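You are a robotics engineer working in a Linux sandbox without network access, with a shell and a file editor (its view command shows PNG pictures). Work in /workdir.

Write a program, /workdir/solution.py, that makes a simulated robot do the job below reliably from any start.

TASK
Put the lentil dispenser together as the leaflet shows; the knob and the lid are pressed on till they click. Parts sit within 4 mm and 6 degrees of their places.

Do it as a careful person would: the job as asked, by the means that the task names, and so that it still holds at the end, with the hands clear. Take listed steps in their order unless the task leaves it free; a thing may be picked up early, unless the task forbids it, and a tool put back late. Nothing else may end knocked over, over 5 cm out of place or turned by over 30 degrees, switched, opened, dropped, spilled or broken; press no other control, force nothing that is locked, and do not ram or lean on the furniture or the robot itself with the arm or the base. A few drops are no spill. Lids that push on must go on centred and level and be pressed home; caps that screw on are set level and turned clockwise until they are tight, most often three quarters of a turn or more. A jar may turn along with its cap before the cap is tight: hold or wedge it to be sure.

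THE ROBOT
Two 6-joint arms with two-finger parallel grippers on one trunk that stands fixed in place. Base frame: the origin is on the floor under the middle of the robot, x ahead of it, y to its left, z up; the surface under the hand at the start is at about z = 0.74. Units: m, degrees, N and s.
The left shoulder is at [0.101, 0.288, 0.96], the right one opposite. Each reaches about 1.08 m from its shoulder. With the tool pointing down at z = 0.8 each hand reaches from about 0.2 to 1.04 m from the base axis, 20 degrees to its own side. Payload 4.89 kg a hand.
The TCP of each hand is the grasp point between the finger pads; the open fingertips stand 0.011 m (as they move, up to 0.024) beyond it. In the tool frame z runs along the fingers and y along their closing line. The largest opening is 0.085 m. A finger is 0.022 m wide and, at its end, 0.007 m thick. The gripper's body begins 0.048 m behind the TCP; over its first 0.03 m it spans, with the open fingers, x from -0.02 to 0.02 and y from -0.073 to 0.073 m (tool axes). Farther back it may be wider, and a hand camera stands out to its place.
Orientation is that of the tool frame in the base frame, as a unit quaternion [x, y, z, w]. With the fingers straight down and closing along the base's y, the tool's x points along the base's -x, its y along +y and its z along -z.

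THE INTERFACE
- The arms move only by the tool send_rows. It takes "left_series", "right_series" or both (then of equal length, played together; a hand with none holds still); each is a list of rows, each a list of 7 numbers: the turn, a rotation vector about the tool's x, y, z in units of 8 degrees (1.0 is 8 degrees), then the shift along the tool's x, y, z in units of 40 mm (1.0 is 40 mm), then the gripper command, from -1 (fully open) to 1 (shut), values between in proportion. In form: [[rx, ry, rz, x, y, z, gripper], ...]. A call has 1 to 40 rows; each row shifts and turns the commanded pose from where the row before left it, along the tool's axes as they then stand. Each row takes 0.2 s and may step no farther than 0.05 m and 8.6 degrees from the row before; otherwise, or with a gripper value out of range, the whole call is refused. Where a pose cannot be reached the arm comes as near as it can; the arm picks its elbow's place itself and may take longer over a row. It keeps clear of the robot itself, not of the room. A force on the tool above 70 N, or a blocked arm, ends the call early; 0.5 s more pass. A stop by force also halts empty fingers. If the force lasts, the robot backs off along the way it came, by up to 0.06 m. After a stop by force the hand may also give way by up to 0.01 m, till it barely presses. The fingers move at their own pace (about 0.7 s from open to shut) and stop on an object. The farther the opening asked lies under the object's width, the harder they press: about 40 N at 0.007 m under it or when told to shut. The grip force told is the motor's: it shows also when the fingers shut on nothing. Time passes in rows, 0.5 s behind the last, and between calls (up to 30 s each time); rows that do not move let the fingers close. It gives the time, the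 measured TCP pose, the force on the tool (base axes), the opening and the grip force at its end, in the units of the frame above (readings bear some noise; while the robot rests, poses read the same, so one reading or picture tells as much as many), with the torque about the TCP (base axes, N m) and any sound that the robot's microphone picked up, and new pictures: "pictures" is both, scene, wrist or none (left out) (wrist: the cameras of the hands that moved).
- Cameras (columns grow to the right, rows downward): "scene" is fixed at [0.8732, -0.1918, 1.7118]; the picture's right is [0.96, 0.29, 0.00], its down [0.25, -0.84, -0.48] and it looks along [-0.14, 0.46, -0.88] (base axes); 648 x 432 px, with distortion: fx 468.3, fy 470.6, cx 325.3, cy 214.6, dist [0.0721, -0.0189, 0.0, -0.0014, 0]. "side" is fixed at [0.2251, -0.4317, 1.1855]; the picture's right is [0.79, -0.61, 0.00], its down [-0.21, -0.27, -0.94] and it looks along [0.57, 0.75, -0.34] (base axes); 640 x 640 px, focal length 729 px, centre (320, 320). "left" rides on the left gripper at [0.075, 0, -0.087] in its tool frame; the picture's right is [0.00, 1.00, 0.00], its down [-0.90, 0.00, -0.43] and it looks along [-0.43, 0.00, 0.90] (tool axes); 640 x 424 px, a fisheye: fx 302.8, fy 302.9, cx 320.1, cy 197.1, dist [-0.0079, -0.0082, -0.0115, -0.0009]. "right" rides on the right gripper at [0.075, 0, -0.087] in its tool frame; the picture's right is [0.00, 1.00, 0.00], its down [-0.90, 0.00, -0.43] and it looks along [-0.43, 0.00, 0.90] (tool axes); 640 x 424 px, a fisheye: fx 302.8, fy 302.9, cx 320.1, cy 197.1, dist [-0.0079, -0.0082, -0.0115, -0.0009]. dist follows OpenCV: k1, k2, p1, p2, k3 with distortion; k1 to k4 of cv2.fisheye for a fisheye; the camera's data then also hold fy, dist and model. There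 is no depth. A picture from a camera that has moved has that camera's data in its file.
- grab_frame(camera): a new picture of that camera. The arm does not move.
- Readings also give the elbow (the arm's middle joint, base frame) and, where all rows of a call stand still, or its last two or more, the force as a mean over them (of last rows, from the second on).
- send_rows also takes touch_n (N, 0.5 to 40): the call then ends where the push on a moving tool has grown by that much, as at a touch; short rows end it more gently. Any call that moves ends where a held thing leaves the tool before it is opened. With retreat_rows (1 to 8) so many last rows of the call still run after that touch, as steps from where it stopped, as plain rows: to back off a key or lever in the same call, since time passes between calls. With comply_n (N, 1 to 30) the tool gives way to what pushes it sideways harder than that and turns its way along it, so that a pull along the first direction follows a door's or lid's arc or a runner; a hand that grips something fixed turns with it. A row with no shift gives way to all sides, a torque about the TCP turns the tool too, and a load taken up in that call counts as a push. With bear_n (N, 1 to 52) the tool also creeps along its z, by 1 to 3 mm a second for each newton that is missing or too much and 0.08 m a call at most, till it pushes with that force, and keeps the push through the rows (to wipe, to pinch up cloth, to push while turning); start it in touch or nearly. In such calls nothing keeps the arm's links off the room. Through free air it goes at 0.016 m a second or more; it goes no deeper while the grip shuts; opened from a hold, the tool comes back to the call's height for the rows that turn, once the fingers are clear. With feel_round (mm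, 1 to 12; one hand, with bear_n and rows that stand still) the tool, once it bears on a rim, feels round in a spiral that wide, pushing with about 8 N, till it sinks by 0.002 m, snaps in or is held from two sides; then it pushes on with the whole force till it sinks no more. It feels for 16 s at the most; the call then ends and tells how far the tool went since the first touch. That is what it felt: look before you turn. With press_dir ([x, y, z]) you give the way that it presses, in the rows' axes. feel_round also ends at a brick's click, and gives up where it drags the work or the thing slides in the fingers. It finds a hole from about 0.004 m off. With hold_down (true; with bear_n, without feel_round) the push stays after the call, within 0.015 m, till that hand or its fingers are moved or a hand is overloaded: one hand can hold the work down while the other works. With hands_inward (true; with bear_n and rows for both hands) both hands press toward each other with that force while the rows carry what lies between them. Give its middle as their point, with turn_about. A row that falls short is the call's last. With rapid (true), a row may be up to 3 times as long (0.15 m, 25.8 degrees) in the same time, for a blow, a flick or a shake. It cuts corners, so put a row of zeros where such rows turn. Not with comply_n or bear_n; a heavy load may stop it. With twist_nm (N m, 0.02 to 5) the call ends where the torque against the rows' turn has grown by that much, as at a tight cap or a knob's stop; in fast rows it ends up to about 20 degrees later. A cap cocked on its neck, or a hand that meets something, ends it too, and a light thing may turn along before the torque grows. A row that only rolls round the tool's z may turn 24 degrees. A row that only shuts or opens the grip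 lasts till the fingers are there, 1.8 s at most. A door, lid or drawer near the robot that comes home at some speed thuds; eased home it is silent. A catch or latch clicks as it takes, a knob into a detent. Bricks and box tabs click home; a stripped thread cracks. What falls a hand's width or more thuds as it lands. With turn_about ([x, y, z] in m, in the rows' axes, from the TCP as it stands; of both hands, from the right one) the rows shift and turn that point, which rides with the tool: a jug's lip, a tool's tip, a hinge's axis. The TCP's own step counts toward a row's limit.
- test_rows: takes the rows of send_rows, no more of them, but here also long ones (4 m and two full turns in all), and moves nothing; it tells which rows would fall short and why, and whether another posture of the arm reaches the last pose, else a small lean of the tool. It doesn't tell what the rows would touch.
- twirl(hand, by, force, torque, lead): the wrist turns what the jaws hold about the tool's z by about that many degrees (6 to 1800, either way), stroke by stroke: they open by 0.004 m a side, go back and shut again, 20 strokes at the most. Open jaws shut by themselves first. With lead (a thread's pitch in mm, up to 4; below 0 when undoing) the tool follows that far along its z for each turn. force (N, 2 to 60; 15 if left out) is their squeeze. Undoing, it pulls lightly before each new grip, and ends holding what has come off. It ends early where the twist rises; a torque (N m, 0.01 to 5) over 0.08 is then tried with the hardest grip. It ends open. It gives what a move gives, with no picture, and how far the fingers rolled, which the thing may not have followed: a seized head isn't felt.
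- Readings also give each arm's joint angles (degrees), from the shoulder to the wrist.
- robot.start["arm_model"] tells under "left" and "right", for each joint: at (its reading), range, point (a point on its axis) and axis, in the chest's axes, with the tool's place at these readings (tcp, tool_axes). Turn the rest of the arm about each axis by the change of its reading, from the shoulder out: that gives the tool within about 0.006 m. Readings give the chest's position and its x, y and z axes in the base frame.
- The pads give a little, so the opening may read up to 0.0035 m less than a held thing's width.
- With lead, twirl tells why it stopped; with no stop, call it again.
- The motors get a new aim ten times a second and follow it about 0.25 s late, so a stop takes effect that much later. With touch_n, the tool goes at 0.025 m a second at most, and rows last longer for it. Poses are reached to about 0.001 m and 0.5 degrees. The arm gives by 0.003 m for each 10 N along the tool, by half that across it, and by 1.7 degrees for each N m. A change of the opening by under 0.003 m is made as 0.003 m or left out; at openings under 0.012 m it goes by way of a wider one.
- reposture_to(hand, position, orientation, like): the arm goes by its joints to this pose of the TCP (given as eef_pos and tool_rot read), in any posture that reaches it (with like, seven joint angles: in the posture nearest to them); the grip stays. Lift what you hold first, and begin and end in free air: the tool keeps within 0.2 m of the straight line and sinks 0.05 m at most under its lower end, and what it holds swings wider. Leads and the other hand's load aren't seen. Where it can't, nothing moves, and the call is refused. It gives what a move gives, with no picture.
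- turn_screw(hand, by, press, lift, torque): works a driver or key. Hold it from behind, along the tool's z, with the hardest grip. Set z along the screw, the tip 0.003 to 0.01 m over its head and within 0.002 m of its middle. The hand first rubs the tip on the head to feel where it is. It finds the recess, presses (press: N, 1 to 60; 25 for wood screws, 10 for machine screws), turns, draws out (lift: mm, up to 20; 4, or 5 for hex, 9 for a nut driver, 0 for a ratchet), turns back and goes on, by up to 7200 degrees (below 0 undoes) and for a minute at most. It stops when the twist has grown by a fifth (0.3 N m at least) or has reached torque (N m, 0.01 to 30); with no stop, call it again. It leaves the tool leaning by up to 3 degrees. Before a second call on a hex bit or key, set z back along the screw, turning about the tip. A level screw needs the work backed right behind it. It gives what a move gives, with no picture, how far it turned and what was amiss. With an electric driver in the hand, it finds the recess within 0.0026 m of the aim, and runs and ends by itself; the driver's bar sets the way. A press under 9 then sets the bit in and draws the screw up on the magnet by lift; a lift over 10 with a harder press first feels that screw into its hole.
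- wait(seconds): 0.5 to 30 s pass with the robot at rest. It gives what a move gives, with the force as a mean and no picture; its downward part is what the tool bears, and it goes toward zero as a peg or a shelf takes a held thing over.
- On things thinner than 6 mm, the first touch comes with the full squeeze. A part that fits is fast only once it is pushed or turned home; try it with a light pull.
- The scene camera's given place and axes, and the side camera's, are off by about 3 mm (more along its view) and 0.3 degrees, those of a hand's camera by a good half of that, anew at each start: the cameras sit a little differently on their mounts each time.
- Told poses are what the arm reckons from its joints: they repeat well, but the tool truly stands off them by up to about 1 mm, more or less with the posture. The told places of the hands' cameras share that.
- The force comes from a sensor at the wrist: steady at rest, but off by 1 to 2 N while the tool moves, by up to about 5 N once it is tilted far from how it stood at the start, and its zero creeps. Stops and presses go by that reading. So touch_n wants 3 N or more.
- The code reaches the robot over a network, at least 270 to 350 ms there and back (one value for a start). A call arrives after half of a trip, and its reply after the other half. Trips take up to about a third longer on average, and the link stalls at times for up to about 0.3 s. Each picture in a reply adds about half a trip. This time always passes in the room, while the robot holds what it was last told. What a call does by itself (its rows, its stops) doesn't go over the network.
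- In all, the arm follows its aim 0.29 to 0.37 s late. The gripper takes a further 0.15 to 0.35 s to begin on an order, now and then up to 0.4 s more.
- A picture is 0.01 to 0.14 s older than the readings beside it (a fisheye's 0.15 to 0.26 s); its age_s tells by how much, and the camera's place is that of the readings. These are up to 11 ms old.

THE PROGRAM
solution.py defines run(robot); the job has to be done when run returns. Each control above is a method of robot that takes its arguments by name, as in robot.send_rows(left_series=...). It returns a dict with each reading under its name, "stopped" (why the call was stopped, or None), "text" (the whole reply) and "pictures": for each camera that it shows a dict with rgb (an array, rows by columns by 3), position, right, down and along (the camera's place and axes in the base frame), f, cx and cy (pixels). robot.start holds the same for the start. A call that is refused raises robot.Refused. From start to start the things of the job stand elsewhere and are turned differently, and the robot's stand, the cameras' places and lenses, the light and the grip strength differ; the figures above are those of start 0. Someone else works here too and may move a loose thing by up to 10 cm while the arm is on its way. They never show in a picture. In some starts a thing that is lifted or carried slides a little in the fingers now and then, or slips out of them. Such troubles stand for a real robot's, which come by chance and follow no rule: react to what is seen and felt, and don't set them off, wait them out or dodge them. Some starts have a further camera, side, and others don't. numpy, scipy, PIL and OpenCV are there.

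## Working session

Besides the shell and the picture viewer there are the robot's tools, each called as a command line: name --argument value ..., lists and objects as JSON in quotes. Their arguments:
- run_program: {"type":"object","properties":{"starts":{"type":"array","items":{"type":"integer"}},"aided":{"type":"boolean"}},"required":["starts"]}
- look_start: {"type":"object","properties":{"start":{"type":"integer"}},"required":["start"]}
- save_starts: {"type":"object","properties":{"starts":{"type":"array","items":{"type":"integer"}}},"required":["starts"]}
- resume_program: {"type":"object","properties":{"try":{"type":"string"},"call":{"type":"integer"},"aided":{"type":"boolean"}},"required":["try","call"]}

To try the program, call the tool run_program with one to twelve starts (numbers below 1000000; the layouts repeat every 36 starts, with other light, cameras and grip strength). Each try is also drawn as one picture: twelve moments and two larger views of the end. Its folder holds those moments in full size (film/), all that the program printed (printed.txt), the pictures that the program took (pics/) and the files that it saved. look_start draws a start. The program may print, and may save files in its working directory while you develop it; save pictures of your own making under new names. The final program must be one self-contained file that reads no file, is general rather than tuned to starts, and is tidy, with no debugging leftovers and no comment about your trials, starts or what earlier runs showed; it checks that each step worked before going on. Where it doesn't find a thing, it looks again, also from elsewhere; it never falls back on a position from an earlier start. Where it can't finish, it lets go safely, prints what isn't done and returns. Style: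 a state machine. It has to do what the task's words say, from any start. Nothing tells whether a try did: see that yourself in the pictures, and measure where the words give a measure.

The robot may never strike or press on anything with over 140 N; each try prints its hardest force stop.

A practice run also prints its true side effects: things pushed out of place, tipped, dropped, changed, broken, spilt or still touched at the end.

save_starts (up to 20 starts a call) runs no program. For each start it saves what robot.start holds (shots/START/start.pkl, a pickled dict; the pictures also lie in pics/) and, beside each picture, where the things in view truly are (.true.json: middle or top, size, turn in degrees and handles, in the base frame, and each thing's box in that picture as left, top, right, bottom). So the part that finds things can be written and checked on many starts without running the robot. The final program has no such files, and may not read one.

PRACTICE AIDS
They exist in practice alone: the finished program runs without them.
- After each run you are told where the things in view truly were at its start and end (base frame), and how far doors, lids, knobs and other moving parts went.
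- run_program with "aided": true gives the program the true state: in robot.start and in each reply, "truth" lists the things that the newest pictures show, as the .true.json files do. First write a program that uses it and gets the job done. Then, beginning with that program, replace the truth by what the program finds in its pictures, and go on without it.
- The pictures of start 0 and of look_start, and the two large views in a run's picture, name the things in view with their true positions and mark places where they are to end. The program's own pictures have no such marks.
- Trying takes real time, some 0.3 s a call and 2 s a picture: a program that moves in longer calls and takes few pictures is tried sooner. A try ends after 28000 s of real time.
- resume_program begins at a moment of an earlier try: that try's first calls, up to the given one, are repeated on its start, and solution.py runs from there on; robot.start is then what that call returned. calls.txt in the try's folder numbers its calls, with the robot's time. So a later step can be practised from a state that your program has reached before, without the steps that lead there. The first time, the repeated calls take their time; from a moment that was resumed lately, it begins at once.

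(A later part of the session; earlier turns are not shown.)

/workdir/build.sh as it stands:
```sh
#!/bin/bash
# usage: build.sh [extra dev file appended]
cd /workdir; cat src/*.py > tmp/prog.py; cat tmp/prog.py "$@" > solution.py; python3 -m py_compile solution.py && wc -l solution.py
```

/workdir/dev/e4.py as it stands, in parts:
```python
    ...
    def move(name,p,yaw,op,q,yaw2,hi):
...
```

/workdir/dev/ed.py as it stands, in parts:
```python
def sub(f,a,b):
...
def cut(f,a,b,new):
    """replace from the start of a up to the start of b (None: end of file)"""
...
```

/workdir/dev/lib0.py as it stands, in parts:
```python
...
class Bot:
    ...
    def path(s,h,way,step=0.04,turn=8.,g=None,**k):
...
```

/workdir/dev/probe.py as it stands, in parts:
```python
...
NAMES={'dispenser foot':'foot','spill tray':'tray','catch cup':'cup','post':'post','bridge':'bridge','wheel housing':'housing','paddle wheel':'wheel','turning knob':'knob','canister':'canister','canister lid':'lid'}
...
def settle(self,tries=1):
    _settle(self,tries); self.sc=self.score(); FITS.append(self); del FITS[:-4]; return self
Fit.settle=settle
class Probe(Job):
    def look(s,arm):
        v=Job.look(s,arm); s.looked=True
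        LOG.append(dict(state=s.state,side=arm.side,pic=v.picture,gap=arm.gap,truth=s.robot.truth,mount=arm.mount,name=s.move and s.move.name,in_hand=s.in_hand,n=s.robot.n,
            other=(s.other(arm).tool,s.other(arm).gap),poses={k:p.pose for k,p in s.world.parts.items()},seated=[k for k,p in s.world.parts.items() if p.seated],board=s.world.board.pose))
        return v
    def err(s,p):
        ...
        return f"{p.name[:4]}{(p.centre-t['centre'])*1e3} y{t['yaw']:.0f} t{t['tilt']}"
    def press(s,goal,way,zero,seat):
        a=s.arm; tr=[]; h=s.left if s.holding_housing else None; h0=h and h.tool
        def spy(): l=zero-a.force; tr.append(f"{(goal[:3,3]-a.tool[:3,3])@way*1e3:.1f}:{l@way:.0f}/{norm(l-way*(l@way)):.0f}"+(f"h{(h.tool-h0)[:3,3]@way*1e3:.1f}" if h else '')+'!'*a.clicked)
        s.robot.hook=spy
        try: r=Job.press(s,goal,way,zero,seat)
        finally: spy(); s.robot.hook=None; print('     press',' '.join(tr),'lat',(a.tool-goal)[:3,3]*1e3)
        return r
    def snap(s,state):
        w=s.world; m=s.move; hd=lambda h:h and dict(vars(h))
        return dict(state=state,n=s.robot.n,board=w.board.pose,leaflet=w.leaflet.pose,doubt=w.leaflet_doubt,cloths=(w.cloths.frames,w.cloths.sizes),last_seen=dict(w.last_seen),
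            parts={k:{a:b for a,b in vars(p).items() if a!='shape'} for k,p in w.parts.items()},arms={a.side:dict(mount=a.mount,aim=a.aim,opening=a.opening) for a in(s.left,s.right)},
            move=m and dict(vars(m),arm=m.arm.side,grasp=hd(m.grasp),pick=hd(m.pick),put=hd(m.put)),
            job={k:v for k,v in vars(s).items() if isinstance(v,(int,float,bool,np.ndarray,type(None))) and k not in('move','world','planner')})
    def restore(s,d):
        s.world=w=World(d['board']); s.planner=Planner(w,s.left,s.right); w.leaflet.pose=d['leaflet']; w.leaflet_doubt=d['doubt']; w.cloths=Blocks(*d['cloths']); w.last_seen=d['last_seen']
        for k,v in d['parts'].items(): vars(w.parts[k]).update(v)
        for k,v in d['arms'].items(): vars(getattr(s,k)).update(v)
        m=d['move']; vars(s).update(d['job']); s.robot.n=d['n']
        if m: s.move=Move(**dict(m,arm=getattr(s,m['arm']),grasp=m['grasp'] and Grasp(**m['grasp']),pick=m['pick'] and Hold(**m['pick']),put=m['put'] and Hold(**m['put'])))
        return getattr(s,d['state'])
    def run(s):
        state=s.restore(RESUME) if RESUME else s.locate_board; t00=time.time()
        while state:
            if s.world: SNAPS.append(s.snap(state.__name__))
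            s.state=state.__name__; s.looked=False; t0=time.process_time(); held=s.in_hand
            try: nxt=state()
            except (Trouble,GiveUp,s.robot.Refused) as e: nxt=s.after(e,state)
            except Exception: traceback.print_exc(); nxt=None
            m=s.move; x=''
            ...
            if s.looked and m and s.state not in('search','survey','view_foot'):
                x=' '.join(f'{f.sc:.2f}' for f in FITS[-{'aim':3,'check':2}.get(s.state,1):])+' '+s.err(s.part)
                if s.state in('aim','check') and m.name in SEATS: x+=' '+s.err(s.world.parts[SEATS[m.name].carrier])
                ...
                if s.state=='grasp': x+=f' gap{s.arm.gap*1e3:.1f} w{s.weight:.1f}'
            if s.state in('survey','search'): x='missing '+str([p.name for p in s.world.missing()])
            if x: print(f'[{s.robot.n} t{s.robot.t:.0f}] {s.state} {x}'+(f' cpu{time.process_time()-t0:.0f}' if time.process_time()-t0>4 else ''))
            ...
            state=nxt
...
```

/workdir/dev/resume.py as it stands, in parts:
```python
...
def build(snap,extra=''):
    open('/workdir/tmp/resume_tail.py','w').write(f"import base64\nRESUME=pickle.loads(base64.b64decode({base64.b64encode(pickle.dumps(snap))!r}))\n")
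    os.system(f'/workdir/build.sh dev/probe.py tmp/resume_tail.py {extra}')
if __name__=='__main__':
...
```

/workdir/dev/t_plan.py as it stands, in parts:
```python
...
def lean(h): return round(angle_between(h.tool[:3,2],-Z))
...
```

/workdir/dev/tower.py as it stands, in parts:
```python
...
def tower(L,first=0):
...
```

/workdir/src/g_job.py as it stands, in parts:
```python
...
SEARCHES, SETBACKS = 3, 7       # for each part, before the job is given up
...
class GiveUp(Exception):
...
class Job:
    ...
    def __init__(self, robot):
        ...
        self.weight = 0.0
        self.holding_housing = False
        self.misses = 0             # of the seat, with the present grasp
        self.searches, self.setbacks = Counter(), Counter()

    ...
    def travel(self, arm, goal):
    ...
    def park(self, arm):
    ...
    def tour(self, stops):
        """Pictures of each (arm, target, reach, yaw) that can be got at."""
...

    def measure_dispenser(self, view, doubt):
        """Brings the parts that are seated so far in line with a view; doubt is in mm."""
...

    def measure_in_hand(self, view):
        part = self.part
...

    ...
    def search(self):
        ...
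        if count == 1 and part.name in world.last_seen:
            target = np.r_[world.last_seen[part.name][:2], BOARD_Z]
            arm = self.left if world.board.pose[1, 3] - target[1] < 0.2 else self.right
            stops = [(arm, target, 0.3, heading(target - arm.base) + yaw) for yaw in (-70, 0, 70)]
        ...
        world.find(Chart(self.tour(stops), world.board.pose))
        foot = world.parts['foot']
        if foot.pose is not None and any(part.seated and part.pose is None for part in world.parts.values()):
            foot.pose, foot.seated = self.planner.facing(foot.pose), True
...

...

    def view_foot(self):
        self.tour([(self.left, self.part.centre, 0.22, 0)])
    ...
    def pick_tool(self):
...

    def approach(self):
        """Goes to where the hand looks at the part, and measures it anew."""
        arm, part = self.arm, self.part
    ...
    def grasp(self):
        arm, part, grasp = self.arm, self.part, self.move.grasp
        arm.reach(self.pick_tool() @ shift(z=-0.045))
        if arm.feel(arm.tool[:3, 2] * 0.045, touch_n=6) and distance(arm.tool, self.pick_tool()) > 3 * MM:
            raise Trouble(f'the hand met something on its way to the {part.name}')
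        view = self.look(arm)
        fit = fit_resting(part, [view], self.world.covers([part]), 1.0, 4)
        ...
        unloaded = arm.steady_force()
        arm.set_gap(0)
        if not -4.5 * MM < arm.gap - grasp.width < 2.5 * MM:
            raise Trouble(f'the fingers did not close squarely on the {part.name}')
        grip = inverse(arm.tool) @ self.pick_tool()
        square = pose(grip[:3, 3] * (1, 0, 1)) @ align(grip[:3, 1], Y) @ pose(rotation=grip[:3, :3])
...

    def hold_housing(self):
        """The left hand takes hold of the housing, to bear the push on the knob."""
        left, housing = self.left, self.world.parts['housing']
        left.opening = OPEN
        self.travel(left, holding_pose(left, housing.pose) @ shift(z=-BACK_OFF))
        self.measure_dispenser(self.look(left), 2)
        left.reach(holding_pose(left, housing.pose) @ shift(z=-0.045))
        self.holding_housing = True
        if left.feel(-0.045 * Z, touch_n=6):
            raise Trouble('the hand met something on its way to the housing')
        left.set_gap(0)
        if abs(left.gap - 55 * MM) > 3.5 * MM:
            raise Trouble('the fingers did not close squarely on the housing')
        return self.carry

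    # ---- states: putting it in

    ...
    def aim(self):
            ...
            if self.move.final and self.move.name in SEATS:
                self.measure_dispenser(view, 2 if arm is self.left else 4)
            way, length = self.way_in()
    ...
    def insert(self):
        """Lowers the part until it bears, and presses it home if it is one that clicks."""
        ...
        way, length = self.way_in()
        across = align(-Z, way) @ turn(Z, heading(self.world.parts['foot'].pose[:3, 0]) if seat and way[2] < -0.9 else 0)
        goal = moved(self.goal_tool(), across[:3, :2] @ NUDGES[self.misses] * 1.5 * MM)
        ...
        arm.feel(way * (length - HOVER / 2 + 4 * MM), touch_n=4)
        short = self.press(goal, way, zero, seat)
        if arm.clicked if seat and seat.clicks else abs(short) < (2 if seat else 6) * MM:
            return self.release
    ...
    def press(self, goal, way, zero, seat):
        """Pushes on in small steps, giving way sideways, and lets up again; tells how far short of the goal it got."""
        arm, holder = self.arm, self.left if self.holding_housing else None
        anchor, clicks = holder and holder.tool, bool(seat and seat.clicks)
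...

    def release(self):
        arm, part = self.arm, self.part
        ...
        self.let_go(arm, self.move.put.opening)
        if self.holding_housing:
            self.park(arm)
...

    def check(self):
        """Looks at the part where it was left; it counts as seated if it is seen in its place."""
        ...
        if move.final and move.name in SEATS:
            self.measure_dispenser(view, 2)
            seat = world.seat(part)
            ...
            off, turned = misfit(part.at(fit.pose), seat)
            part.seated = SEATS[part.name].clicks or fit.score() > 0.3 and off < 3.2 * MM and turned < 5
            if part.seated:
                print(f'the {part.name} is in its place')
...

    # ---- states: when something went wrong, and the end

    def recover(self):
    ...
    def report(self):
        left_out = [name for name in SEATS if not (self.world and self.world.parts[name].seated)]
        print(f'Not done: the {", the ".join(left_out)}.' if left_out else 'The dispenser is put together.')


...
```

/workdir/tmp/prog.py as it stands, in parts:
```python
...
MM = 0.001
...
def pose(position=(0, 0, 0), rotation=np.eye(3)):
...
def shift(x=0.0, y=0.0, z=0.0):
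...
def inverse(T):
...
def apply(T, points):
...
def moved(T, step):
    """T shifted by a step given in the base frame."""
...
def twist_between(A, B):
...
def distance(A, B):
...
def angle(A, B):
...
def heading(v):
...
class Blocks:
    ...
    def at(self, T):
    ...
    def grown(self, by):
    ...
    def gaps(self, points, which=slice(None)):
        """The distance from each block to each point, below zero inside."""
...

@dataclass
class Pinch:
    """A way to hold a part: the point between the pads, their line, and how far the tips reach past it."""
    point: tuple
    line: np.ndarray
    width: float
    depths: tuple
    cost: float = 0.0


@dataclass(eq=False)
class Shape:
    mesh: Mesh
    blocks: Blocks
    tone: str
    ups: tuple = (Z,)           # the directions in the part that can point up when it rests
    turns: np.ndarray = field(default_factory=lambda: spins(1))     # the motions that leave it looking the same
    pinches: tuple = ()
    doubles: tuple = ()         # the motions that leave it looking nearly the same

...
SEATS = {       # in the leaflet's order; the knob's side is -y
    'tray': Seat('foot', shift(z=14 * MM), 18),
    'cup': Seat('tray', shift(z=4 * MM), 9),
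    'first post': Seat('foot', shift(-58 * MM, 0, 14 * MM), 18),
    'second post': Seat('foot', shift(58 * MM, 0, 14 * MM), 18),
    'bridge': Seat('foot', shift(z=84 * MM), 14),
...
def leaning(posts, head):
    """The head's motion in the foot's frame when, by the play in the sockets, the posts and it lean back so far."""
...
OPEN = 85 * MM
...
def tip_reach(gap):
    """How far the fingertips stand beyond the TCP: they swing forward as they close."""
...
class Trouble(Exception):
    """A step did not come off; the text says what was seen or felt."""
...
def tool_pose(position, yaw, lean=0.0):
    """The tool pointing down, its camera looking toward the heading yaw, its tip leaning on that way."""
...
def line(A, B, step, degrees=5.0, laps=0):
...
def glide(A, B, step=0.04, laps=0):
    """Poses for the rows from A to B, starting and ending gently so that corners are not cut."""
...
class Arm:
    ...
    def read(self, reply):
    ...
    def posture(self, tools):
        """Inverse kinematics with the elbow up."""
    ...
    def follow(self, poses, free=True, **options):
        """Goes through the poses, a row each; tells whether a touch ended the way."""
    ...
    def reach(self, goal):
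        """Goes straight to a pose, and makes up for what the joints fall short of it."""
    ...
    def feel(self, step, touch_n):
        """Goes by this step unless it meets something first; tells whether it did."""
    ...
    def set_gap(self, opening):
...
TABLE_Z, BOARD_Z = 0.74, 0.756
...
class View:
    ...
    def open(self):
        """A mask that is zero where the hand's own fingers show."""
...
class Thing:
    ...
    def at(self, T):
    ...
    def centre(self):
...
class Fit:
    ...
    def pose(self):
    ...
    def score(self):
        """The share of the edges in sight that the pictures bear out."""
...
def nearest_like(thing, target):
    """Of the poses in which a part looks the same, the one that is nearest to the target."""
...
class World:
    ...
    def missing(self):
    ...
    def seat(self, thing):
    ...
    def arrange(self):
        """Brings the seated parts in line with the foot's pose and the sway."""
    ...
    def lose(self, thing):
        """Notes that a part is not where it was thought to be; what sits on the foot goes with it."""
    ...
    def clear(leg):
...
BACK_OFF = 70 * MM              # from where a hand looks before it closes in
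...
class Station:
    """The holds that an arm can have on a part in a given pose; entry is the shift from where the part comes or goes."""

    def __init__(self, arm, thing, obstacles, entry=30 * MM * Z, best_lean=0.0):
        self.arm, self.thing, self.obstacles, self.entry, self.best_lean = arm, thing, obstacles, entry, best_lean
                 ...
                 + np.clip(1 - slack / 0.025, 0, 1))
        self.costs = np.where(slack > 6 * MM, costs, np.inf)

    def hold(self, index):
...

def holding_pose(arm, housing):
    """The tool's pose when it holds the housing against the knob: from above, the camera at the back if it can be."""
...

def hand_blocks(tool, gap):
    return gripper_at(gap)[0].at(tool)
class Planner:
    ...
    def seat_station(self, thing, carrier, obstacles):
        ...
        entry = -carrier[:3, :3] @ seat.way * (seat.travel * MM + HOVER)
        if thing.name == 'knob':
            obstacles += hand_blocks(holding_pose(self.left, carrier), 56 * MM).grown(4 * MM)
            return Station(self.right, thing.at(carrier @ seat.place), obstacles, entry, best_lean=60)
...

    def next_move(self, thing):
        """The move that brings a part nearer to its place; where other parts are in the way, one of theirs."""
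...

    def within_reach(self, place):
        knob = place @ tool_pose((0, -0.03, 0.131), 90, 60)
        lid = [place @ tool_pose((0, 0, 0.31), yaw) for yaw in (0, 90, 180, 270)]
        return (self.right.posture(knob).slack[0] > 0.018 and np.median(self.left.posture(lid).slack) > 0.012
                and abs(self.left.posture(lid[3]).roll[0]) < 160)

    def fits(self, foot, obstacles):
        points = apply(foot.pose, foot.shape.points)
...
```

```bash
cd /workdir; python3 - <<'E'
import sys; sys.path.insert(0,'dev')
from ed import *
# planner
sub('f','''    """The holds that an arm can have on a part in a given pose; entry is the shift from where the part comes or goes."""

    def __init__(self, arm, thing, obstacles, entry=30 * MM * Z, best_lean=0.0):''','''    """The holds that an arm can have on a part in a given pose.

    entry is the shift to where the part comes from or goes; closing, if given, is the line that the fingers close on.
    """

    def __init__(self, arm, thing, obstacles, entry=30 * MM * Z, best_lean=0.0, closing=None):''')
sub('f',"""        self.costs = np.where(slack > 6 * MM, costs, np.inf)
""","""        lined_up = closing is None or np.abs(self.tools[..., :3, 1] @ closing) > 0.99
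        self.costs = np.where((slack > 6 * MM) & lined_up, costs, np.inf)
""")
cut('f',"def holding_pose(","def hand_blocks(",'''@dataclass
class Steadying:
    """How the left hand holds a seated part from above: the TCP's height on it, the yaws that it may have, the gaps."""
    name: str
    height: float
    yaws: tuple
    width: float
    opening: float

    def tool(self, arm, place):
        poses = [place @ tool_pose((0, 0, self.height), yaw) for yaw in self.yaws]
        return poses[0] if abs(arm.posture(poses[0]).roll[0]) < 160 else poses[1]


BY_HOUSING = Steadying('housing', 43 * MM, (-90, 90), 56 * MM, OPEN)
BY_HANDLE = Steadying('lid', 13 * MM + tip_reach(24 * MM), (0, 180), 24 * MM, 54 * MM)


''')
cut('f',"        if thing.name == 'knob':\n            obstacles +=","    def next_move(",'''        seated = thing.at(carrier @ seat.place)
        if thing.name == 'knob':
            obstacles += hand_blocks(BY_HOUSING.tool(self.left, carrier), BY_HOUSING.width).grown(4 * MM)
            return Station(self.right, seated, obstacles, entry, best_lean=60)
        return Station(self.left, seated, obstacles, entry, closing=carrier[:3, 1] if thing.name == 'lid' else None)

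''')
cut('f',"    def within_reach(","    def fits(",'''    def within_reach(self, place):
        knob = place @ tool_pose((0, -0.03, 0.131), 90, 60)
        lids = [place @ shift(z=0.286), place @ leaning(0, 5) @ shift(z=0.216)]
        return (self.right.posture(knob).slack[0] > 0.018
                and self.left.posture([BY_HANDLE.tool(self.left, lid) for lid in lids]).slack.min() > 0.01)

''')
# job
sub('g',"""        self.holding_housing = False
        self.misses = 0 ""","""        self.stand = None           # the foot's pose as the left arm knows it, while that hand holds the housing
        self.inspected = True       # whether the dispenser need not be looked over
        self.misses = 0 """)
cut('g',"    def measure_dispenser(","    def measure_in_hand(",'''    def measure_dispenser(self, view):
        if not self.world.measure_dispenser([view], 2 if view.arm is self.left else 4):
            self.inspected = False
            raise Trouble('the dispenser is not seen as it stood')

''')
cut('g',"            target = np.r_[world.last_seen","            arm = self.left if",'''            target = np.r_[world.last_seen[part.name].centre[:2], BOARD_Z]
''')
cut('g',"        foot = world.parts['foot']\n        if foot.pose is not None and any(","    def view_foot(",'''        if world.foot.pose is not None and world.parts['tray'].seated and not world.foot.seated:
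            world.foot.pose, world.foot.seated = nearest_like(world.foot, world.last_seen['foot'].pose), True
            world.arrange()
        return self.choose

    def inspect(self):
        """Looks the dispenser over from both ends, where a lean shows plainly."""
        world, foot = self.world, self.world.foot
        middle, yaw = apply(foot.pose, 0.1 * Z), heading(foot.pose[:3, 0])
        views = self.tour([(self.left, middle, 0.25, yaw + more) for more in (0, 180)])
        self.inspected = True
        if not world.measure_dispenser(views, 6):
            world.lose(foot)
        return self.choose

    def choose(self):
        world = self.world
        due = next((part for part in world.parts.values() if not part.seated), None)
        if not self.inspected:
            return self.inspect
        if due is None:
            return self.finish if world.stands_straight() else self.hold_handle
        if any(self.searches[part.name] < SEARCHES for part in world.missing()):
            return self.search
        if due.pose is None:
            raise GiveUp(f'the {due.name} is not found')
        self.move, self.misses = self.planner.next_move(due), 0
        if self.move is None:
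            raise GiveUp(f'there is no way to bring the {due.name} to its place')
        return self.approach if self.move.grasp else self.view_foot

''')
cut('g',"    def hold_housing(","    # ---- states: putting it in",'''    def hold_housing(self):
        """The left hand takes hold of the housing, to bear the push on the knob."""
        self.take_hold(BY_HOUSING)
        self.stand = self.world.foot.pose
        return self.carry

    def take_hold(self, steadying):
        left, part = self.left, self.world.parts[steadying.name]
        left.opening = steadying.opening
        self.travel(left, steadying.tool(left, part.pose) @ shift(z=-BACK_OFF))
        self.measure_dispenser(self.look(left))
        self.close_in(left, steadying.tool(left, part.pose), part)
        self.clasp(left, steadying.width, part)

''')
sub('g',"""        arm.reach(self.pick_tool() @ shift(z=-0.045))
        if arm.feel(arm.tool[:3, 2] * 0.045, touch_n=6) and distance(arm.tool, self.pick_tool()) > 3 * MM:
            raise Trouble(f'the hand met something on its way to the {part.name}')
""","""        self.close_in(arm, self.pick_tool(), part)
""")
sub('g',"""        arm.set_gap(0)
        if not -4.5 * MM < arm.gap - grasp.width < 2.5 * MM:
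            raise Trouble(f'the fingers did not close squarely on the {part.name}')
""","""        self.clasp(arm, grasp.width, part)
""")
sub('g',"""    def approach(self):
""","""    def close_in(self, arm, tool, part):
        arm.reach(tool @ shift(z=-0.045))
        if arm.feel(tool[:3, 2] * 0.045, touch_n=6) and distance(arm.tool, tool) > 3 * MM:
            raise Trouble(f'the hand met something on its way to the {part.name}')

    def clasp(self, arm, width, part):
        arm.set_gap(0)
        if not -4.5 * MM < arm.gap - width < 2.5 * MM:
            raise Trouble(f'the fingers did not close squarely on the {part.name}')

    def approach(self):
""")
sub('g',"self.measure_dispenser(view, 2 if arm is self.left else 4)","self.measure_dispenser(view)")
sub('g',"self.measure_dispenser(view, 2)","self.measure_dispenser(view)")
sub('g',"""        short = self.press(goal, way, zero, seat)
""","""        if seat and move.name == 'lid':
            motion = self.sway_to(0, 0, sink=1.5 * MM)
            goal, way = motion @ goal, motion[:3, :3] @ way
        short = self.press(goal, way, zero, seat)
""")
sub('g',"heading(self.world.parts['foot'].pose[:3, 0])","heading(self.world.foot.pose[:3, 0])")
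sub('g',"self.left if self.holding_housing else None","None if self.stand is None else self.left")
cut('g',"    def release(self):","    def check(self):",'''    def sway_to(self, posts, head, sink=0.0):
        """Leads the dispenser's head, by the lid, into this lean; gives the motion that this takes."""
        world, left = self.world, self.left
        motion = world.foot.pose @ leaning(posts, head) @ inverse(world.foot.pose @ world.sway)
        left.follow([*line(left.aim, moved(motion @ left.aim, -sink * Z), 3 * MM, 1.5)], free=False)
        world.sway = leaning(posts, head)
        world.arrange()
        return motion

    def release(self):
        arm, part = self.arm, self.part
        part.pose, self.in_hand = arm.tool @ self.in_hand, None
        part.seated = self.move.final and part.name in SEATS and SEATS[part.name].clicks
        if part.seated and part.name == 'lid':
            return self.stand_up
        self.let_go(arm, self.move.put.opening)
        if self.stand is not None:
            self.park(arm)
            self.free_housing()
        return self.check

    def let_go(self, arm, opening):
        arm.set_gap(opening)
        arm.follow([*glide(arm.aim, arm.aim @ shift(z=-BACK_OFF), 0.02), arm.aim @ shift(z=-BACK_OFF)])

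    def free_housing(self):
        self.world.foot.pose, self.stand = self.stand, None
        self.world.arrange()
        self.left.feel(-3 * MM * Z, touch_n=5)
        self.let_go(self.left, OPEN)

''')
cut('g',"            part.seated = SEATS[part.name].clicks or","            if part.seated:","""            part.seated = part.seated or fit.score() > 0.3 and off < 3.2 * MM and turned < 5
""")
sub('g',"""    # ---- states: when something went wrong, and the end
""",'''    # ---- states: standing it straight

    def hold_handle(self):
        """Takes the dispenser by the lid again when it has not stayed straight."""
        self.setbacks['lean'] += 1
        if self.setbacks['lean'] > SETBACKS:
            raise GiveUp('the dispenser does not stay straight')
        self.take_hold(BY_HANDLE)
        self.sway_to(0, 0, sink=MM)
        return self.stand_up

    def stand_up(self):
        """The knob's weight makes the head fall forward at a jolt, so a finger lowers it gently from a backward lean."""
        left = self.left
        self.measure_dispenser(self.look(left))
        self.sway_to(0, 5, sink=MM)
        self.sway_to(2, 2)
        for more in (4, 9):
            left.set_gap(BY_HANDLE.width + more * MM)
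        left.follow(line(left.aim, moved(left.aim, -8 * MM * self.world.foot.pose[:3, 1]), 0.3 * MM), free=False)
        self.world.sway, self.inspected = np.eye(4), False
        self.world.arrange()
        self.let_go(left, BY_HANDLE.opening)
        return self.choose

    # ---- states: when something went wrong, and the end
''')
s=open('src/g_job.py').read().replace("if self.holding_housing:","if self.stand is not None:"); open('src/g_job.py','w').write(s)
sub('g',"""        print(f'Not done: the {", the ".join(left_out)}.' if left_out else 'The dispenser is put together.')
""","""        if left_out:
            print(f'Not done: the {", the ".join(left_out)}.')
        elif not (self.inspected and self.world.foot.seated and self.world.stands_straight()):
            print('Not done: all parts are on, but the dispenser is not seen standing straight.')
        else:
            print('The dispenser is put together.')
""")
sub('e',"""    def measure_dispenser(""","""    def stands_straight(self):
        top = shift(z=0.23)
        return distance(self.sway @ top, top) < 4 * MM and angle(self.sway, top) < 2.5

    def measure_dispenser(""")
sub('dev/probe.py',"h=s.left if s.holding_housing else None","h=None if s.stand is None else s.left")
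sub('dev/probe.py',"last_seen=dict(w.last_seen),","last_seen={k:t.pose for k,t in w.last_seen.items()},sway=w.sway,")
sub('dev/probe.py',"w.last_seen=d['last_seen']","w.last_seen={k:w.parts[k].at(p) for k,p in d['last_seen'].items()}; w.sway=d['sway']")
sub('dev/probe.py',"poses={k:p.pose","sway=s.world.sway,poses={k:p.pose")
sub('dev/probe.py',"            if s.state in('survey','search'):","""            if s.looked and s.world.parts['knob'].seated and s.state not in('approach','grasp'): w=twist_between(shift(z=.098),s.world.sway@shift(z=.098)); x+=f' sway[{w[1]*1e3:.1f} {np.degrees(w[3]):.1f}] true'+s.tower()
            if s.state in('survey','search'):""")
sub('dev/probe.py',"    def press(s,","""    def tower(s):
        T={NAMES.get(t['name']):t for t in s.robot.truth}
        if 'foot' not in T: return ''
        f=T['foot']; y=s.world.foot.pose[:3,1] if s.world.foot.pose is not None else Y
        return ''.join(f" {n[:2]}{(np.array(T[n]['centre'])-f['centre'])@y*1e3:.0f}t{T[n]['tilt']}" for n in('bridge','canister','lid') if n in T and (n=='bridge' or s.world.parts[n].seated))
    def press(s,""")
sub('dev/probe.py',"x=' '.join(f'{f.sc:.2f}' for f in FITS[-{'aim':3,'check':2}.get(s.state,1):])+' '+s.err(s.part)","x=' '.join(f'{f.sc*100:.0f}' for f in FITS[-{'aim':9,'check':9,'inspect':9,'stand_up':9}.get(s.state,1):])+' '+s.err(s.part)")
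sub('dev/probe.py',"del FITS[:-4]","del FITS[:-9]")
sub('dev/probe.py',"s.looked=False; t0","s.looked=False; FITS.clear(); t0")
E
grep -n "holding_\|parts\['foot'\]" src/*.py; ./build.sh dev/probe.py; time python3 dev/t_plan.py 24 9 1 8 35
```

```text
src/e_world.py:66:        return self.parts['foot']
src/f_plan.py:331:        parts['foot'].pose, total = place, 0.0
2165 solution.py
24 foot d0 a0 2s
9 foot d0 a10 0s
1 foot d0 a0 0s
8 | hous>l 15/15 c1 4s foot d63 a10 0s
35 foot d0 a20 0s | brid>l 30/30 c3 | lid>r 15/15 c1
real	0m11.271s
user	0m11.272s
sys	0m0.172s
```

run_program --starts '[9,1]' --aided true

```text
start 9: the program ran to its end; ended at 411 s after 181 calls; force stops 0; side effects: none; picture: runs/025_start9/film.png
truly, at the start (base frame, m): dispenser foot middle [0.774, 0.32, 0.772], turned -90.0 degrees; spill tray middle [0.764, 0.464, 0.762], turned 178.0 degrees; catch cup middle [0.774, 0.7, 0.777], turned 124.0 degrees; post middle [0.699, 0.455, 0.798], turned -90.0 degrees; post middle [0.699, 0.515, 0.798], turned -90.0 degrees; bridge middle [0.918, 0.642, 0.759], turned 138.0 degrees; wheel housing middle [0.849, 0.185, 0.787], turned -90.0 degrees; paddle wheel middle [0.713, 0.185, 0.775], turned -90.0 degrees; canister middle [0.829, 0.051, 0.794], turned 2.0 degrees; turning knob middle [0.675, 0.083, 0.766], turned -84.0 degrees; canister lid middle [0.681, -0.031, 0.769], turned -90.0 degrees; checked napkin middle [0.82, -0.192, 0.761], its own corners [[0.827, -0.147, 0.741], [0.717, -0.17, 0.742], [0.845, -0.2, 0.78], [0.909, -0.246, 0.741]], 27% lying open
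truly, at the end (base frame, m): dispenser foot middle [0.775, 0.318, 0.772], turned -80.0 degrees; spill tray middle [0.774, 0.318, 0.776], turned 100.0 degrees; catch cup middle [0.745, 0.107, 0.781], turned 2.0 degrees; post middle [0.699, 0.455, 0.798], turned -90.0 degrees; post middle [0.699, 0.515, 0.798], turned -90.0 degrees; bridge middle [0.918, 0.642, 0.759], turned 138.0 degrees; wheel housing middle [0.849, 0.185, 0.787], turned -90.0 degrees; paddle wheel middle [0.713, 0.185, 0.775], turned -90.0 degrees; canister middle [0.829, 0.051, 0.794], turned 2.0 degrees; turning knob middle [0.675, 0.083, 0.766], turned -84.0 degrees; canister lid middle [0.681, -0.031, 0.769], turned -90.0 degrees; door lever middle [0.489, 0.972, 1.021], turned to -0.0 degrees (shut 0.0, open 40.0); checked napkin middle [0.82, -0.192, 0.761], its own corners [[0.827, -0.147, 0.741], [0.717, -0.17, 0.742], [0.845, -0.2, 0.78], [0.909, -0.246, 0.741]], 27% lying open
truly, parts that move: door lever turns from 0 (shut) to 40 (open) degrees: -0 at the start, -0 to -0 on the way, -0 at the end
   press 1.1:0/1 0.1:2/2 -0.3:10/1 -0.3:18/1 1.2:0/0 lat [-0.2 -0.3  1.2]
[41 t93] check 71 foot[ 0.  -0.8 -0.4] y-80 t0 tw[ 0.  -1.3 -0.1 -0.   0.  -0.1]
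[41 t93] choose tray left final=True lean 0/0 open 85 c0.6
[43 t96] approach 94 tray[ 0.4 -1.  -0.3] y178 t0
[50 t110] grasp 69 tray[ 0.4 -1.1  0.3] y178 t0 gap80.0 w1.1
[52 t115] aim 60 67 76 tray[ 0.5 -0.8 -0.9] y100 t0 foot[ 0.4 -0.3 -0.7] y-80 t0 slip[ 0.1  0.   0.2 -0.   0.1  0.2]
     press 0.2:1/0 0.1:5/1 0.1:1/1 lat [ 0.1 -0.6  0.1]
the tray is in its place
[60 t129] check 81 74 tray[ 0.4 -0.3 -0. ] y100 t0 foot[-0.6 -0.3 -0.5] y-80 t0 tw[ 0.  -0.5  0.2  0.3  0.1 -0.2]
[60 t129] choose cup left final=False lean 45/40 open 76 c11.1
[62 t135] approach 37 cup[ 0.7  1.2 -0. ] y124 t0
[72 t153] grasp 31 cup[ 0.4  1.  -0.2] y124 t0 gap52.0 w0.9
[80 t169] aim 34 75 77 87 84 84 cup[-6.4 -1.1  2.1] y172 t86 tray[ 0.4 -0.3 -0. ] y100 t0 slip[ 3.9  0.  -6.2  0.  -0.3  0.2]
     press -1.8:1/0 -1.9:4/1 -1.8:1/0 lat [ 0.3 -0.4 -1.8]
[89 t184] check 49 cup[-9.9 -0.7  3.8] y178 t86 tray[ 0.4 -0.3 -0. ] y100 t0 tw[-3.7 -0.7  0.1 -0.   0.   0.4]
[89 t184] choose cup left final=False lean 20/75 open 76 c6.1
approach: the cup is no longer where it was
[91 t189] approach 27 
[100 t210] search missing []
[100 t210] choose cup left final=False lean 5/90 open 76 c7.7
[103 t222] approach 42 cup[-0.7 -1.   3.6] y178 t86
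[113 t241] grasp 38 cup[-1.1 -0.7  3.8] y178 t86 gap52.0 w0.9
   call 114 left hand out of reach, approached as far as the arm can: row 17 (row 17: joint 4 at its end (1 is at the shoulder); short by 0.003 m and 1.0 degrees)
carry: the left hand did not get where it was sent
[118 t256] aim 51 53 cup[ 2.4 -0.7  5.2] y-3 t86 tray[ 0.4 -0.3 -0. ] y100 t0 slip[ 1.1  0.  -1.4 -0.  -0.9 -0.6]
     press 1.3:2/0 1.2:5/1 1.3:1/0 lat [ 0.4 -0.9  1.3]
[126 t270] check 36 cup[5.  0.6 3.7] y2 t86 tray[ 0.4 -0.3 -0. ] y100 t0 tw[ 3.2 -0.4  0.   0.  -0.  -0.6]
[126 t270] choose cup left final=False lean 50/45 open 78 c4.5
approach: the cup is no longer where it was
[128 t278] approach 30 
[137 t300] search missing ['cup']
[156 t344] search missing ['cup']
[176 t393] search missing []
[176 t393] choose cup left final=False lean 50/45 open 68 c4.6
approach: the cup is no longer where it was
[178 t402] approach 23 
choose: the cup is not found
Not done: the cup, the first post, the second post, the bridge, the housing, the wheel, the knob, the canister, the lid.
real s 448 rows/pics [357.  60.] cpu 33 setbacks {'cup': 5}

start 1: the program ran to its end; ended at 631 s after 317 calls; force stops 0; side effects: none; picture: runs/025_start1/film.png
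truly, at the start (base frame, m): dispenser foot middle [0.719, 0.321, 0.772], turned 113.0 degrees; spill tray middle [0.839, 0.48, 0.762], turned -90.0 degrees; catch cup middle [0.679, 0.674, 0.777], turned 118.0 degrees; post middle [0.699, 0.455, 0.798], turned -90.0 degrees; post middle [0.699, 0.515, 0.798], turned -90.0 degrees; bridge middle [0.88, 0.655, 0.766], turned 159.0 degrees; wheel housing middle [0.886, 0.17, 0.787], turned 103.0 degrees; paddle wheel middle [0.713, 0.185, 0.775], turned -90.0 degrees; canister middle [0.838, -0.011, 0.794], turned 91.0 degrees; turning knob middle [0.922, 0.033, 0.766], turned 110.0 degrees; canister lid middle [0.702, -0.038, 0.769], turned 10.0 degrees; dispenser board middle [0.774, 0.32, 0.758], turned -90.0 degrees
truly, at the end (base frame, m): dispenser foot middle [0.719, 0.321, 0.772], turned 113.0 degrees; spill tray middle [0.72, 0.321, 0.776], turned 113.0 degrees; catch cup middle [0.721, 0.321, 0.795], turned 97.0 degrees; post middle [0.696, 0.374, 0.812], turned -67.0 degrees; post middle [0.742, 0.267, 0.812], turned -67.0 degrees; bridge middle [0.719, 0.321, 0.85], turned 113.0 degrees; wheel housing middle [0.72, 0.32, 0.879], turned 113.0 degrees; paddle wheel middle [0.715, 0.318, 0.887], turned -68.0 degrees; canister middle [0.72, 0.32, 0.94], turned 112.0 degrees; turning knob middle [0.681, 0.305, 0.887], turned -68.0 degrees; canister lid middle [0.72, 0.32, 0.986], turned -67.0 degrees; door lever middle [0.489, 0.972, 1.021], turned to -0.0 degrees (shut 0.0, open 40.0); checked napkin middle [0.82, -0.192, 0.761], its own corners [[0.827, -0.146, 0.741], [0.717, -0.17, 0.742], [0.845, -0.199, 0.78], [0.909, -0.246, 0.741]], 27% lying open
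truly, parts that move: door lever turns from 0 (shut) to 40 (open) degrees: -0 at the start, -0 to -0 on the way, -0 at the end
[-0.  -0.3 -1.2] y-67 t90 hous[ 0.1 -0.3  0.1] y113 t0 slip[-0.8  0.1  0.7 -0.   0.3 -0.1]
     press -1.1:1/1 -1.2:6/1 -0.9:1/1 lat [-0.5 -0.  -0.9]
the wheel is in its place
[191 t371] check 74 33 50 39 57 whee[ 0.5  0.2 -0.2] y-67 t90 hous[ 1.2 -0.4 -0.2] y113 t0 tw[ 0.3 -0.6 -0.3 -0.  -0.   0.2]
[191 t371] choose knob right final=True lean 15/75 open 52 c3.7
[194 t382] approach 75 knob[-0.2  1.8 -0.3] y110 t0
[202 t396] grasp 58 knob[ 0.6  1.9 -0.4] y110 t0 gap28.1 w1.1
[210 t413] hold_housing 37 knob[  1.6  -0.1 -30.4] y110 t0
[216 t428] aim 57 57 55 70 70 64 56 56 57 knob[ 0.5  1.4 -0.7] y-68 t86 hous[-0.3  2.7 -1.3] y113 t0 slip[ 0.1  0.   0.8  0.  -4.   0. ] cpu5
   call 234 ['heard: snap'] None
     press 9.6:-0/1h0.0 8.9:0/3h1.0 8.1:0/1h1.0 5.8:-0/1h-0.4 4.9:-0/1h-0.5 3.1:-0/0h-0.5 2.1:0/1h0.8 1.9:4/2h0.8 1.4:8/1h0.7 1.7:12/2h0.1 1.5:15/2h-0.1 1.7:18/3h-0.6 0.7:21/3h-0.3! 0.3:23/3h-0.3! -0.1:-1/4h0.9! lat [ 0.5 -0.7 -0.4]
the knob is in its place
[243 t473] check 44 37 48 31 47 63 63 knob[ 1.1 -0.6 -1. ] y-68 t92 hous[0.  0.1 0.6] y113 t2 tw[-0.2  0.6 -0.1  0.2 -0.4 -0.1] sway[-0.6 5.3] true br-3t2
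[243 t473] choose canister left final=True lean 0/5 open 85 c0.6
[245 t478] approach 81 cani[ 0.3 -0.6 -0.8] y91 t0
[253 t493] grasp 72 cani[ 0.5 -0.5 -0.5] y91 t0 gap75.9 w1.9
[260 t507] aim 57 55 46 40 36 40 30 41 58 cani[-0.5 -0.5  0.9] y112 t4 hous[-0.5 -0.1 -0.1] y113 t3 slip[ 1.  -0.1 -1.3  0.2  0.3 -0.1] sway[-1.9 3.4] true br-3t3
     press 0.9:3/1 0.9:5/2 1.1:1/1 lat [0.1 0.9 1.1]
the canister is in its place
[271 t526] check 34 35 45 32 33 38 59 80 cani[-2.2 -1.2 -0.8] y112 t10 hous[-2.  -0.8 -0.8] y113 t10 tw[ 2.   0.5  0.7 -0.  -0.2 -0.7] sway[-5.8 10.8] true br-5t10 ca-20t10
[271 t526] choose lid left final=True lean 0/11 open 48 c0.8
[273 t532] approach 92 lid[ 0.9 -0.6 -1.1] y10 t0
[282 t548] grasp 85 lid[ 1.  -0.2 -1. ] y10 t0 gap24.0 w1.2
[294 t569] aim 71 92 90 65 39 40 34 58 77 lid[ 0.3 -1.3 -1. ] y-68 t9 cani[ 0.3 -0.   0.6] y112 t10 slip[ 0.3 -0.2 -1.9  0.6  0.5 -4.7] sway[-5.0 10.2] true br-5t10 ca-21t10
   call 302 ['heard: snap'] None
     press -0.7:4/2 -1.0:9/1 -1.4:13/1 -2.6:17/1! -2.6:19/1! -2.2:4/1! lat [ 1.3 -0.8 -2.2]
[312 t606] stand_up 67 31 48 45 72 74 lid[ 0.1 -0.9 -0.2] y-67 t1 sway[0.0 0.0] true br-1t1 ca1t1 li1t1
[316 t617] inspect 53 30 34 30 53 58 lid[-0.3 -0.1 -0.5] y-67 t0 sway[-0.0 0.7] true br-0t0 ca-0t0 li-0t0 cpu8
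The dispenser is put together.
real s 831 rows/pics [713.  70.] cpu 50 setbacks {'bridge': 1}
```

```bash
cd /workdir
cut -c1-230 runs/025_start1/printed.txt | head -60; head -12 runs/025_start9/printed.txt | cut -c1-200; grep -h "cup" runs/016_start9/printed.txt | cut -c1-200 | head
```

```text
[20 t40] survey missing [] cpu10
[23 t56] check 77 foot[-0.1 -0.8 -0.8] y113 t0 tw[-0.7  0.2 -0.3 -0.   0.   0.2]
[23 t56] choose tray left final=True lean 0/0 open 85 c0.6
[25 t62] approach 87 tray[ 1.  -0.9 -0.3] y-90 t0
[35 t79] grasp 78 tray[ 0.7 -0.1 -0.1] y-90 t0 gap79.9 w0.9
[37 t86] aim 66 70 80 tray[ 0.4 -0.2 -0.4] y113 t0 foot[ 0.1 -0.1 -1.1] y113 t0 slip[-0.5  0.   0.3 -0.   0.1  0.3]
     press 0.2:2/1 0.2:4/2 0.2:1/0 lat [ 0.2 -0.1  0.2]
the tray is in its place
[45 t100] check 79 79 tray[ 0.1 -0.  -0.3] y113 t0 foot[ 0.1 -0.  -0.8] y113 t0 tw[ 0.4 -0.1  0.2  0.3  0.1 -0.2]
[45 t100] choose cup left final=True lean 0/0 open 78 c0.0
[47 t105] approach 58 cup[ 0.6 -0.6  0. ] y118 t0
[57 t122] grasp 64 cup[ 0.6 -0.5 -0.1] y118 t0 gap52.4 w1.1
[59 t128] aim 75 75 56 cup[ 0.1 -0.5 -0. ] y97 t0 tray[ 0.8 -0.3 -0.6] y113 t0 slip[ 0.4 -0.  -0.3  0.  -0.  -0.1]
     press 1.2:1/1 1.2:5/1 1.1:11/2 0.9:17/3 1.2:1/0 lat [1.2 0.2 1.2]
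the cup is in its place
[71 t147] check 61 59 cup[-1.8 -0.8 -1. ] y97 t0 tray[-0.8 -0.8 -0.5] y113 t0 tw[ 2.   0.3  1.   0.1 -0.1 -0. ]
[71 t147] choose first post left final=True lean 0/0 open 34 c0.0
[73 t150] approach 58 firs[-0.3 -0.7  0.1] y-90 t0
[80 t163] grasp 64 firs[-0.1 -0.3  0.2] y-90 t0 gap10.0 w0.8
[82 t166] aim 65 73 54 firs[ 0.3 -1.3  0.2] y-67 t0 foot[-0.3 -1.3 -0.8] y113 t0 slip[ 0.2 -0.1  0.4  0.1  0.2 -0.3]
     press 0.3:-0/1 0.3:6/1 0.3:-0/1 lat [0.4 0.2 0.3]
the first post is in its place
[90 t179] check 58 72 firs[ 1.7 -0.1 -1.7] y-67 t0 foot[ 1.9 -0.7 -1.8] y113 t0 tw[-0.9 -0.1 -0.1  0.3 -0.1 -0.2]
[90 t179] choose second post left final=True lean 0/0 open 34 c0.0
[92 t182] approach 62 seco[-0.4 -0.6  0. ] y-90 t0
[102 t199] grasp 57 seco[ 0.  -0.2  0.3] y-90 t0 gap10.0 w1.1
[104 t205] aim 65 65 55 seco[ 0.3 -1.3  0.2] y-67 t0 foot[ 0.4 -1.2 -1.1] y113 t0 slip[ 0.3 -0.2  0.8 -0.2  0.2 -0.1]
     press 0.8:1/0 0.8:6/2 0.8:1/2 lat [-0.5 -0.   0.8]
the second post is in its place
[112 t218] check 60 74 seco[-0.1 -0.7 -0.9] y-67 t0 foot[ 0.6 -1.2 -0.9] y113 t0 tw[ 0.2  0.1  0.1 -0.   0.2 -0.1]
[112 t218] choose bridge left final=True lean 0/0 open 85 c0.1
[114 t223] approach 63 brid[-0.  -0.9  0.1] y159 t0
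[124 t240] grasp 70 brid[ 0.3 -0.3  0.1] y159 t0 gap63.2 w1.7
   call 125 [] stopped in row 5 (left hand): the held thing left the tool; the commanded pose is now the measured one
carry: the part left the fingers
[133 t256] search missing []
[133 t256] choose bridge left final=True lean 8/15 open 85 c1.1
[135 t262] approach 75 brid[-0.4 -0.5  1.6] y161 t8
[142 t276] grasp 71 brid[-0.1 -0.3  0.7] y161 t8 gap63.2 w0.0
[144 t281] aim 72 72 67 brid[ 0.5 -0.4  0. ] y113 t1 foot[ 0.4 -0.2 -0.6] y113 t0 slip[ 0.4 -0.1  0.1  0.2 -0.3  0.1]
     press 0.7:1/1 0.7:5/1 0.8:1/1 lat [0.5 0.  0.8]
the bridge is in its place
[153 t296] check 68 65 brid[-1.3  0.5 -0.4] y113 t0 foot[-0.3  0.5 -0.4] y113 t0 tw[ 1.  -1.1  0.6  0.3  0.4 -0.7]
[153 t296] choose housing left final=True lean 0/0 open 80 c0.0
[155 t300] approach 65 hous[-0.1 -0.4  0.2] y103 t0
[162 t314] grasp 74 hous[ 0.4 -0.7 -0.2] y103 t0 gap55.9 w0.4
[164 t318] aim 78 78 56 43 44 39 hous[ 0.4 -0.8  0. ] y113 t0 brid[-0.  -0.  -0.2] y113 t0 slip[-0.1 -0.1  0.1 -0.1  0.4  0.1]
     press 0.1:1/1 -0.0:4/0 -0.0:0/1 lat [-0.6 -0.7 -0. ]
the housing is in its place
[172 t332] check 56 42 53 41 81 hous[-1.6 -0.4 -0.2] y113 t0 brid[-0.7 -0.3 -0.2] y113 t0 tw[ 1.4 -0.1  0.4 -0.4  0.3 -0.4]
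[172 t332] choose wheel left final=True lean 0/0 open 85 c0.5
[174 t338] approach 57 whee[ 0.7 -0.2 -0.6] y-90 t90
[181 t351] grasp 63 whee[ 0.2 -0.3 -0.4] y-90 t90 gap75.6 w0.5
[183 t356] aim 74 72 72 35 48 45 whee[-0.  -0.3 -1.2] y-67 t90 hous[ 0.1 -0.3  0.1] y113 t0 slip[-0.8  0.1  0.7 -0.   0.3 -0.1]
     press -1.1:1/1 -1.2:6/1 -0.9:1/1 lat [-0.5 -0.  -0.9]
the wheel is in its place
[191 t371] check 74 33 50 39 57 whee[ 0.5  0.2 -0.2] y-67 t90 hous[ 1.2 -0.4 -0.2] y113 t0 tw[ 0.3 -0.6 -0.3 -0.  -0.   0.2]
[191 t371] choose knob right final=True lean 15/75 open 52 c3.7
[194 t382] approach 75 knob[-0.2  1.8 -0.3] y110 t0
[202 t396] grasp 58 knob[ 0.6  1.9 -0.4] y110 t0 gap28.1 w1.1
[20 t42] survey missing [] cpu11
[20 t42] choose foot left final=True lean 0/0 open 46 c0.0
[22 t59] approach 67 foot[-0.4 -0.9 -0.5] y-90 t0
[29 t72] grasp 66 foot[-0.2 -0.8 -0.6] y-90 t0 gap22.0 w12.8
[31 t74] aim 69 68 foot[-0.1 -0.4  0.4] y-80 t1 slip[-0.9 -0.1  0.3 -0.6  0.9  0.3]
     press 1.1:0/1 0.1:2/2 -0.3:10/1 -0.3:18/1 1.2:0/0 lat [-0.2 -0.3  1.2]
[41 t93] check 71 foot[ 0.  -0.8 -0.4] y-80 t0 tw[ 0.  -1.3 -0.1 -0.   0.  -0.1]
[41 t93] choose tray left final=True lean 0/0 open 85 c0.6
[43 t96] approach 94 tray[ 0.4 -1.  -0.3] y178 t0
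[50 t110] grasp 69 tray[ 0.4 -1.1  0.3] y178 t0 gap80.0 w1.1
[52 t115] aim 60 67 76 tray[ 0.5 -0.8 -0.9] y100 t0 foot[ 0.4 -0.3 -0.7] y-80 t0 slip[ 0.1  0.   0.2 -0.   0.1  0.2]
     press 0.2:1/0 0.1:5/1 0.1:1/1 lat [ 0.1 -0.6  0.1]
[84 t165] choose cup left final=True lean 0/0 open 78 c0.0
[86 t170] approach 0.55 cup[ 0.6 -1.2 -0.2] y124 t0
[95 t188] grasp 0.58 cup[ 0.4 -1.   0.1] y124 t0 gap52.7 w1.5
[97 t193] aim 0.73 0.73 0.61 cup[ 0.  -0.2  0.4] y104 t0 tray[ 0.3 -1.   0.2] y100 t0 slip[ 0.2  0.  -0.5  0.1 -0.3 -0.1]
the cup stopped 2.1 mm short
[121 t230] aim 0.73 0.74 0.65 cup[-0.8 -0.9  0.5] y104 t1 tray[ 0.6 -0.3  0.1] y100 t0 slip[ 0.   0.  -0.1  0.1  0.1 -0.1]
the cup stopped 2.4 mm short
[144 t266] aim 0.73 0.73 0.58 cup[-0.9 -0.8  1.1] y103 t0 tray[ 0.  -0.6 -0.1] y100 t0 slip[ 0.   0.  -0.1  0.1 -0.1 -0.1]
the cup stopped 2.5 mm short
[168 t303] aim 0.74 0.73 0.57 cup[-0.4 -0.5  1.2] y103 t1 tray[ 0.2 -0.7 -0.2] y100 t0 slip[ 0.1 -0.  -0.2  0.1  0.2 -0.1]
```

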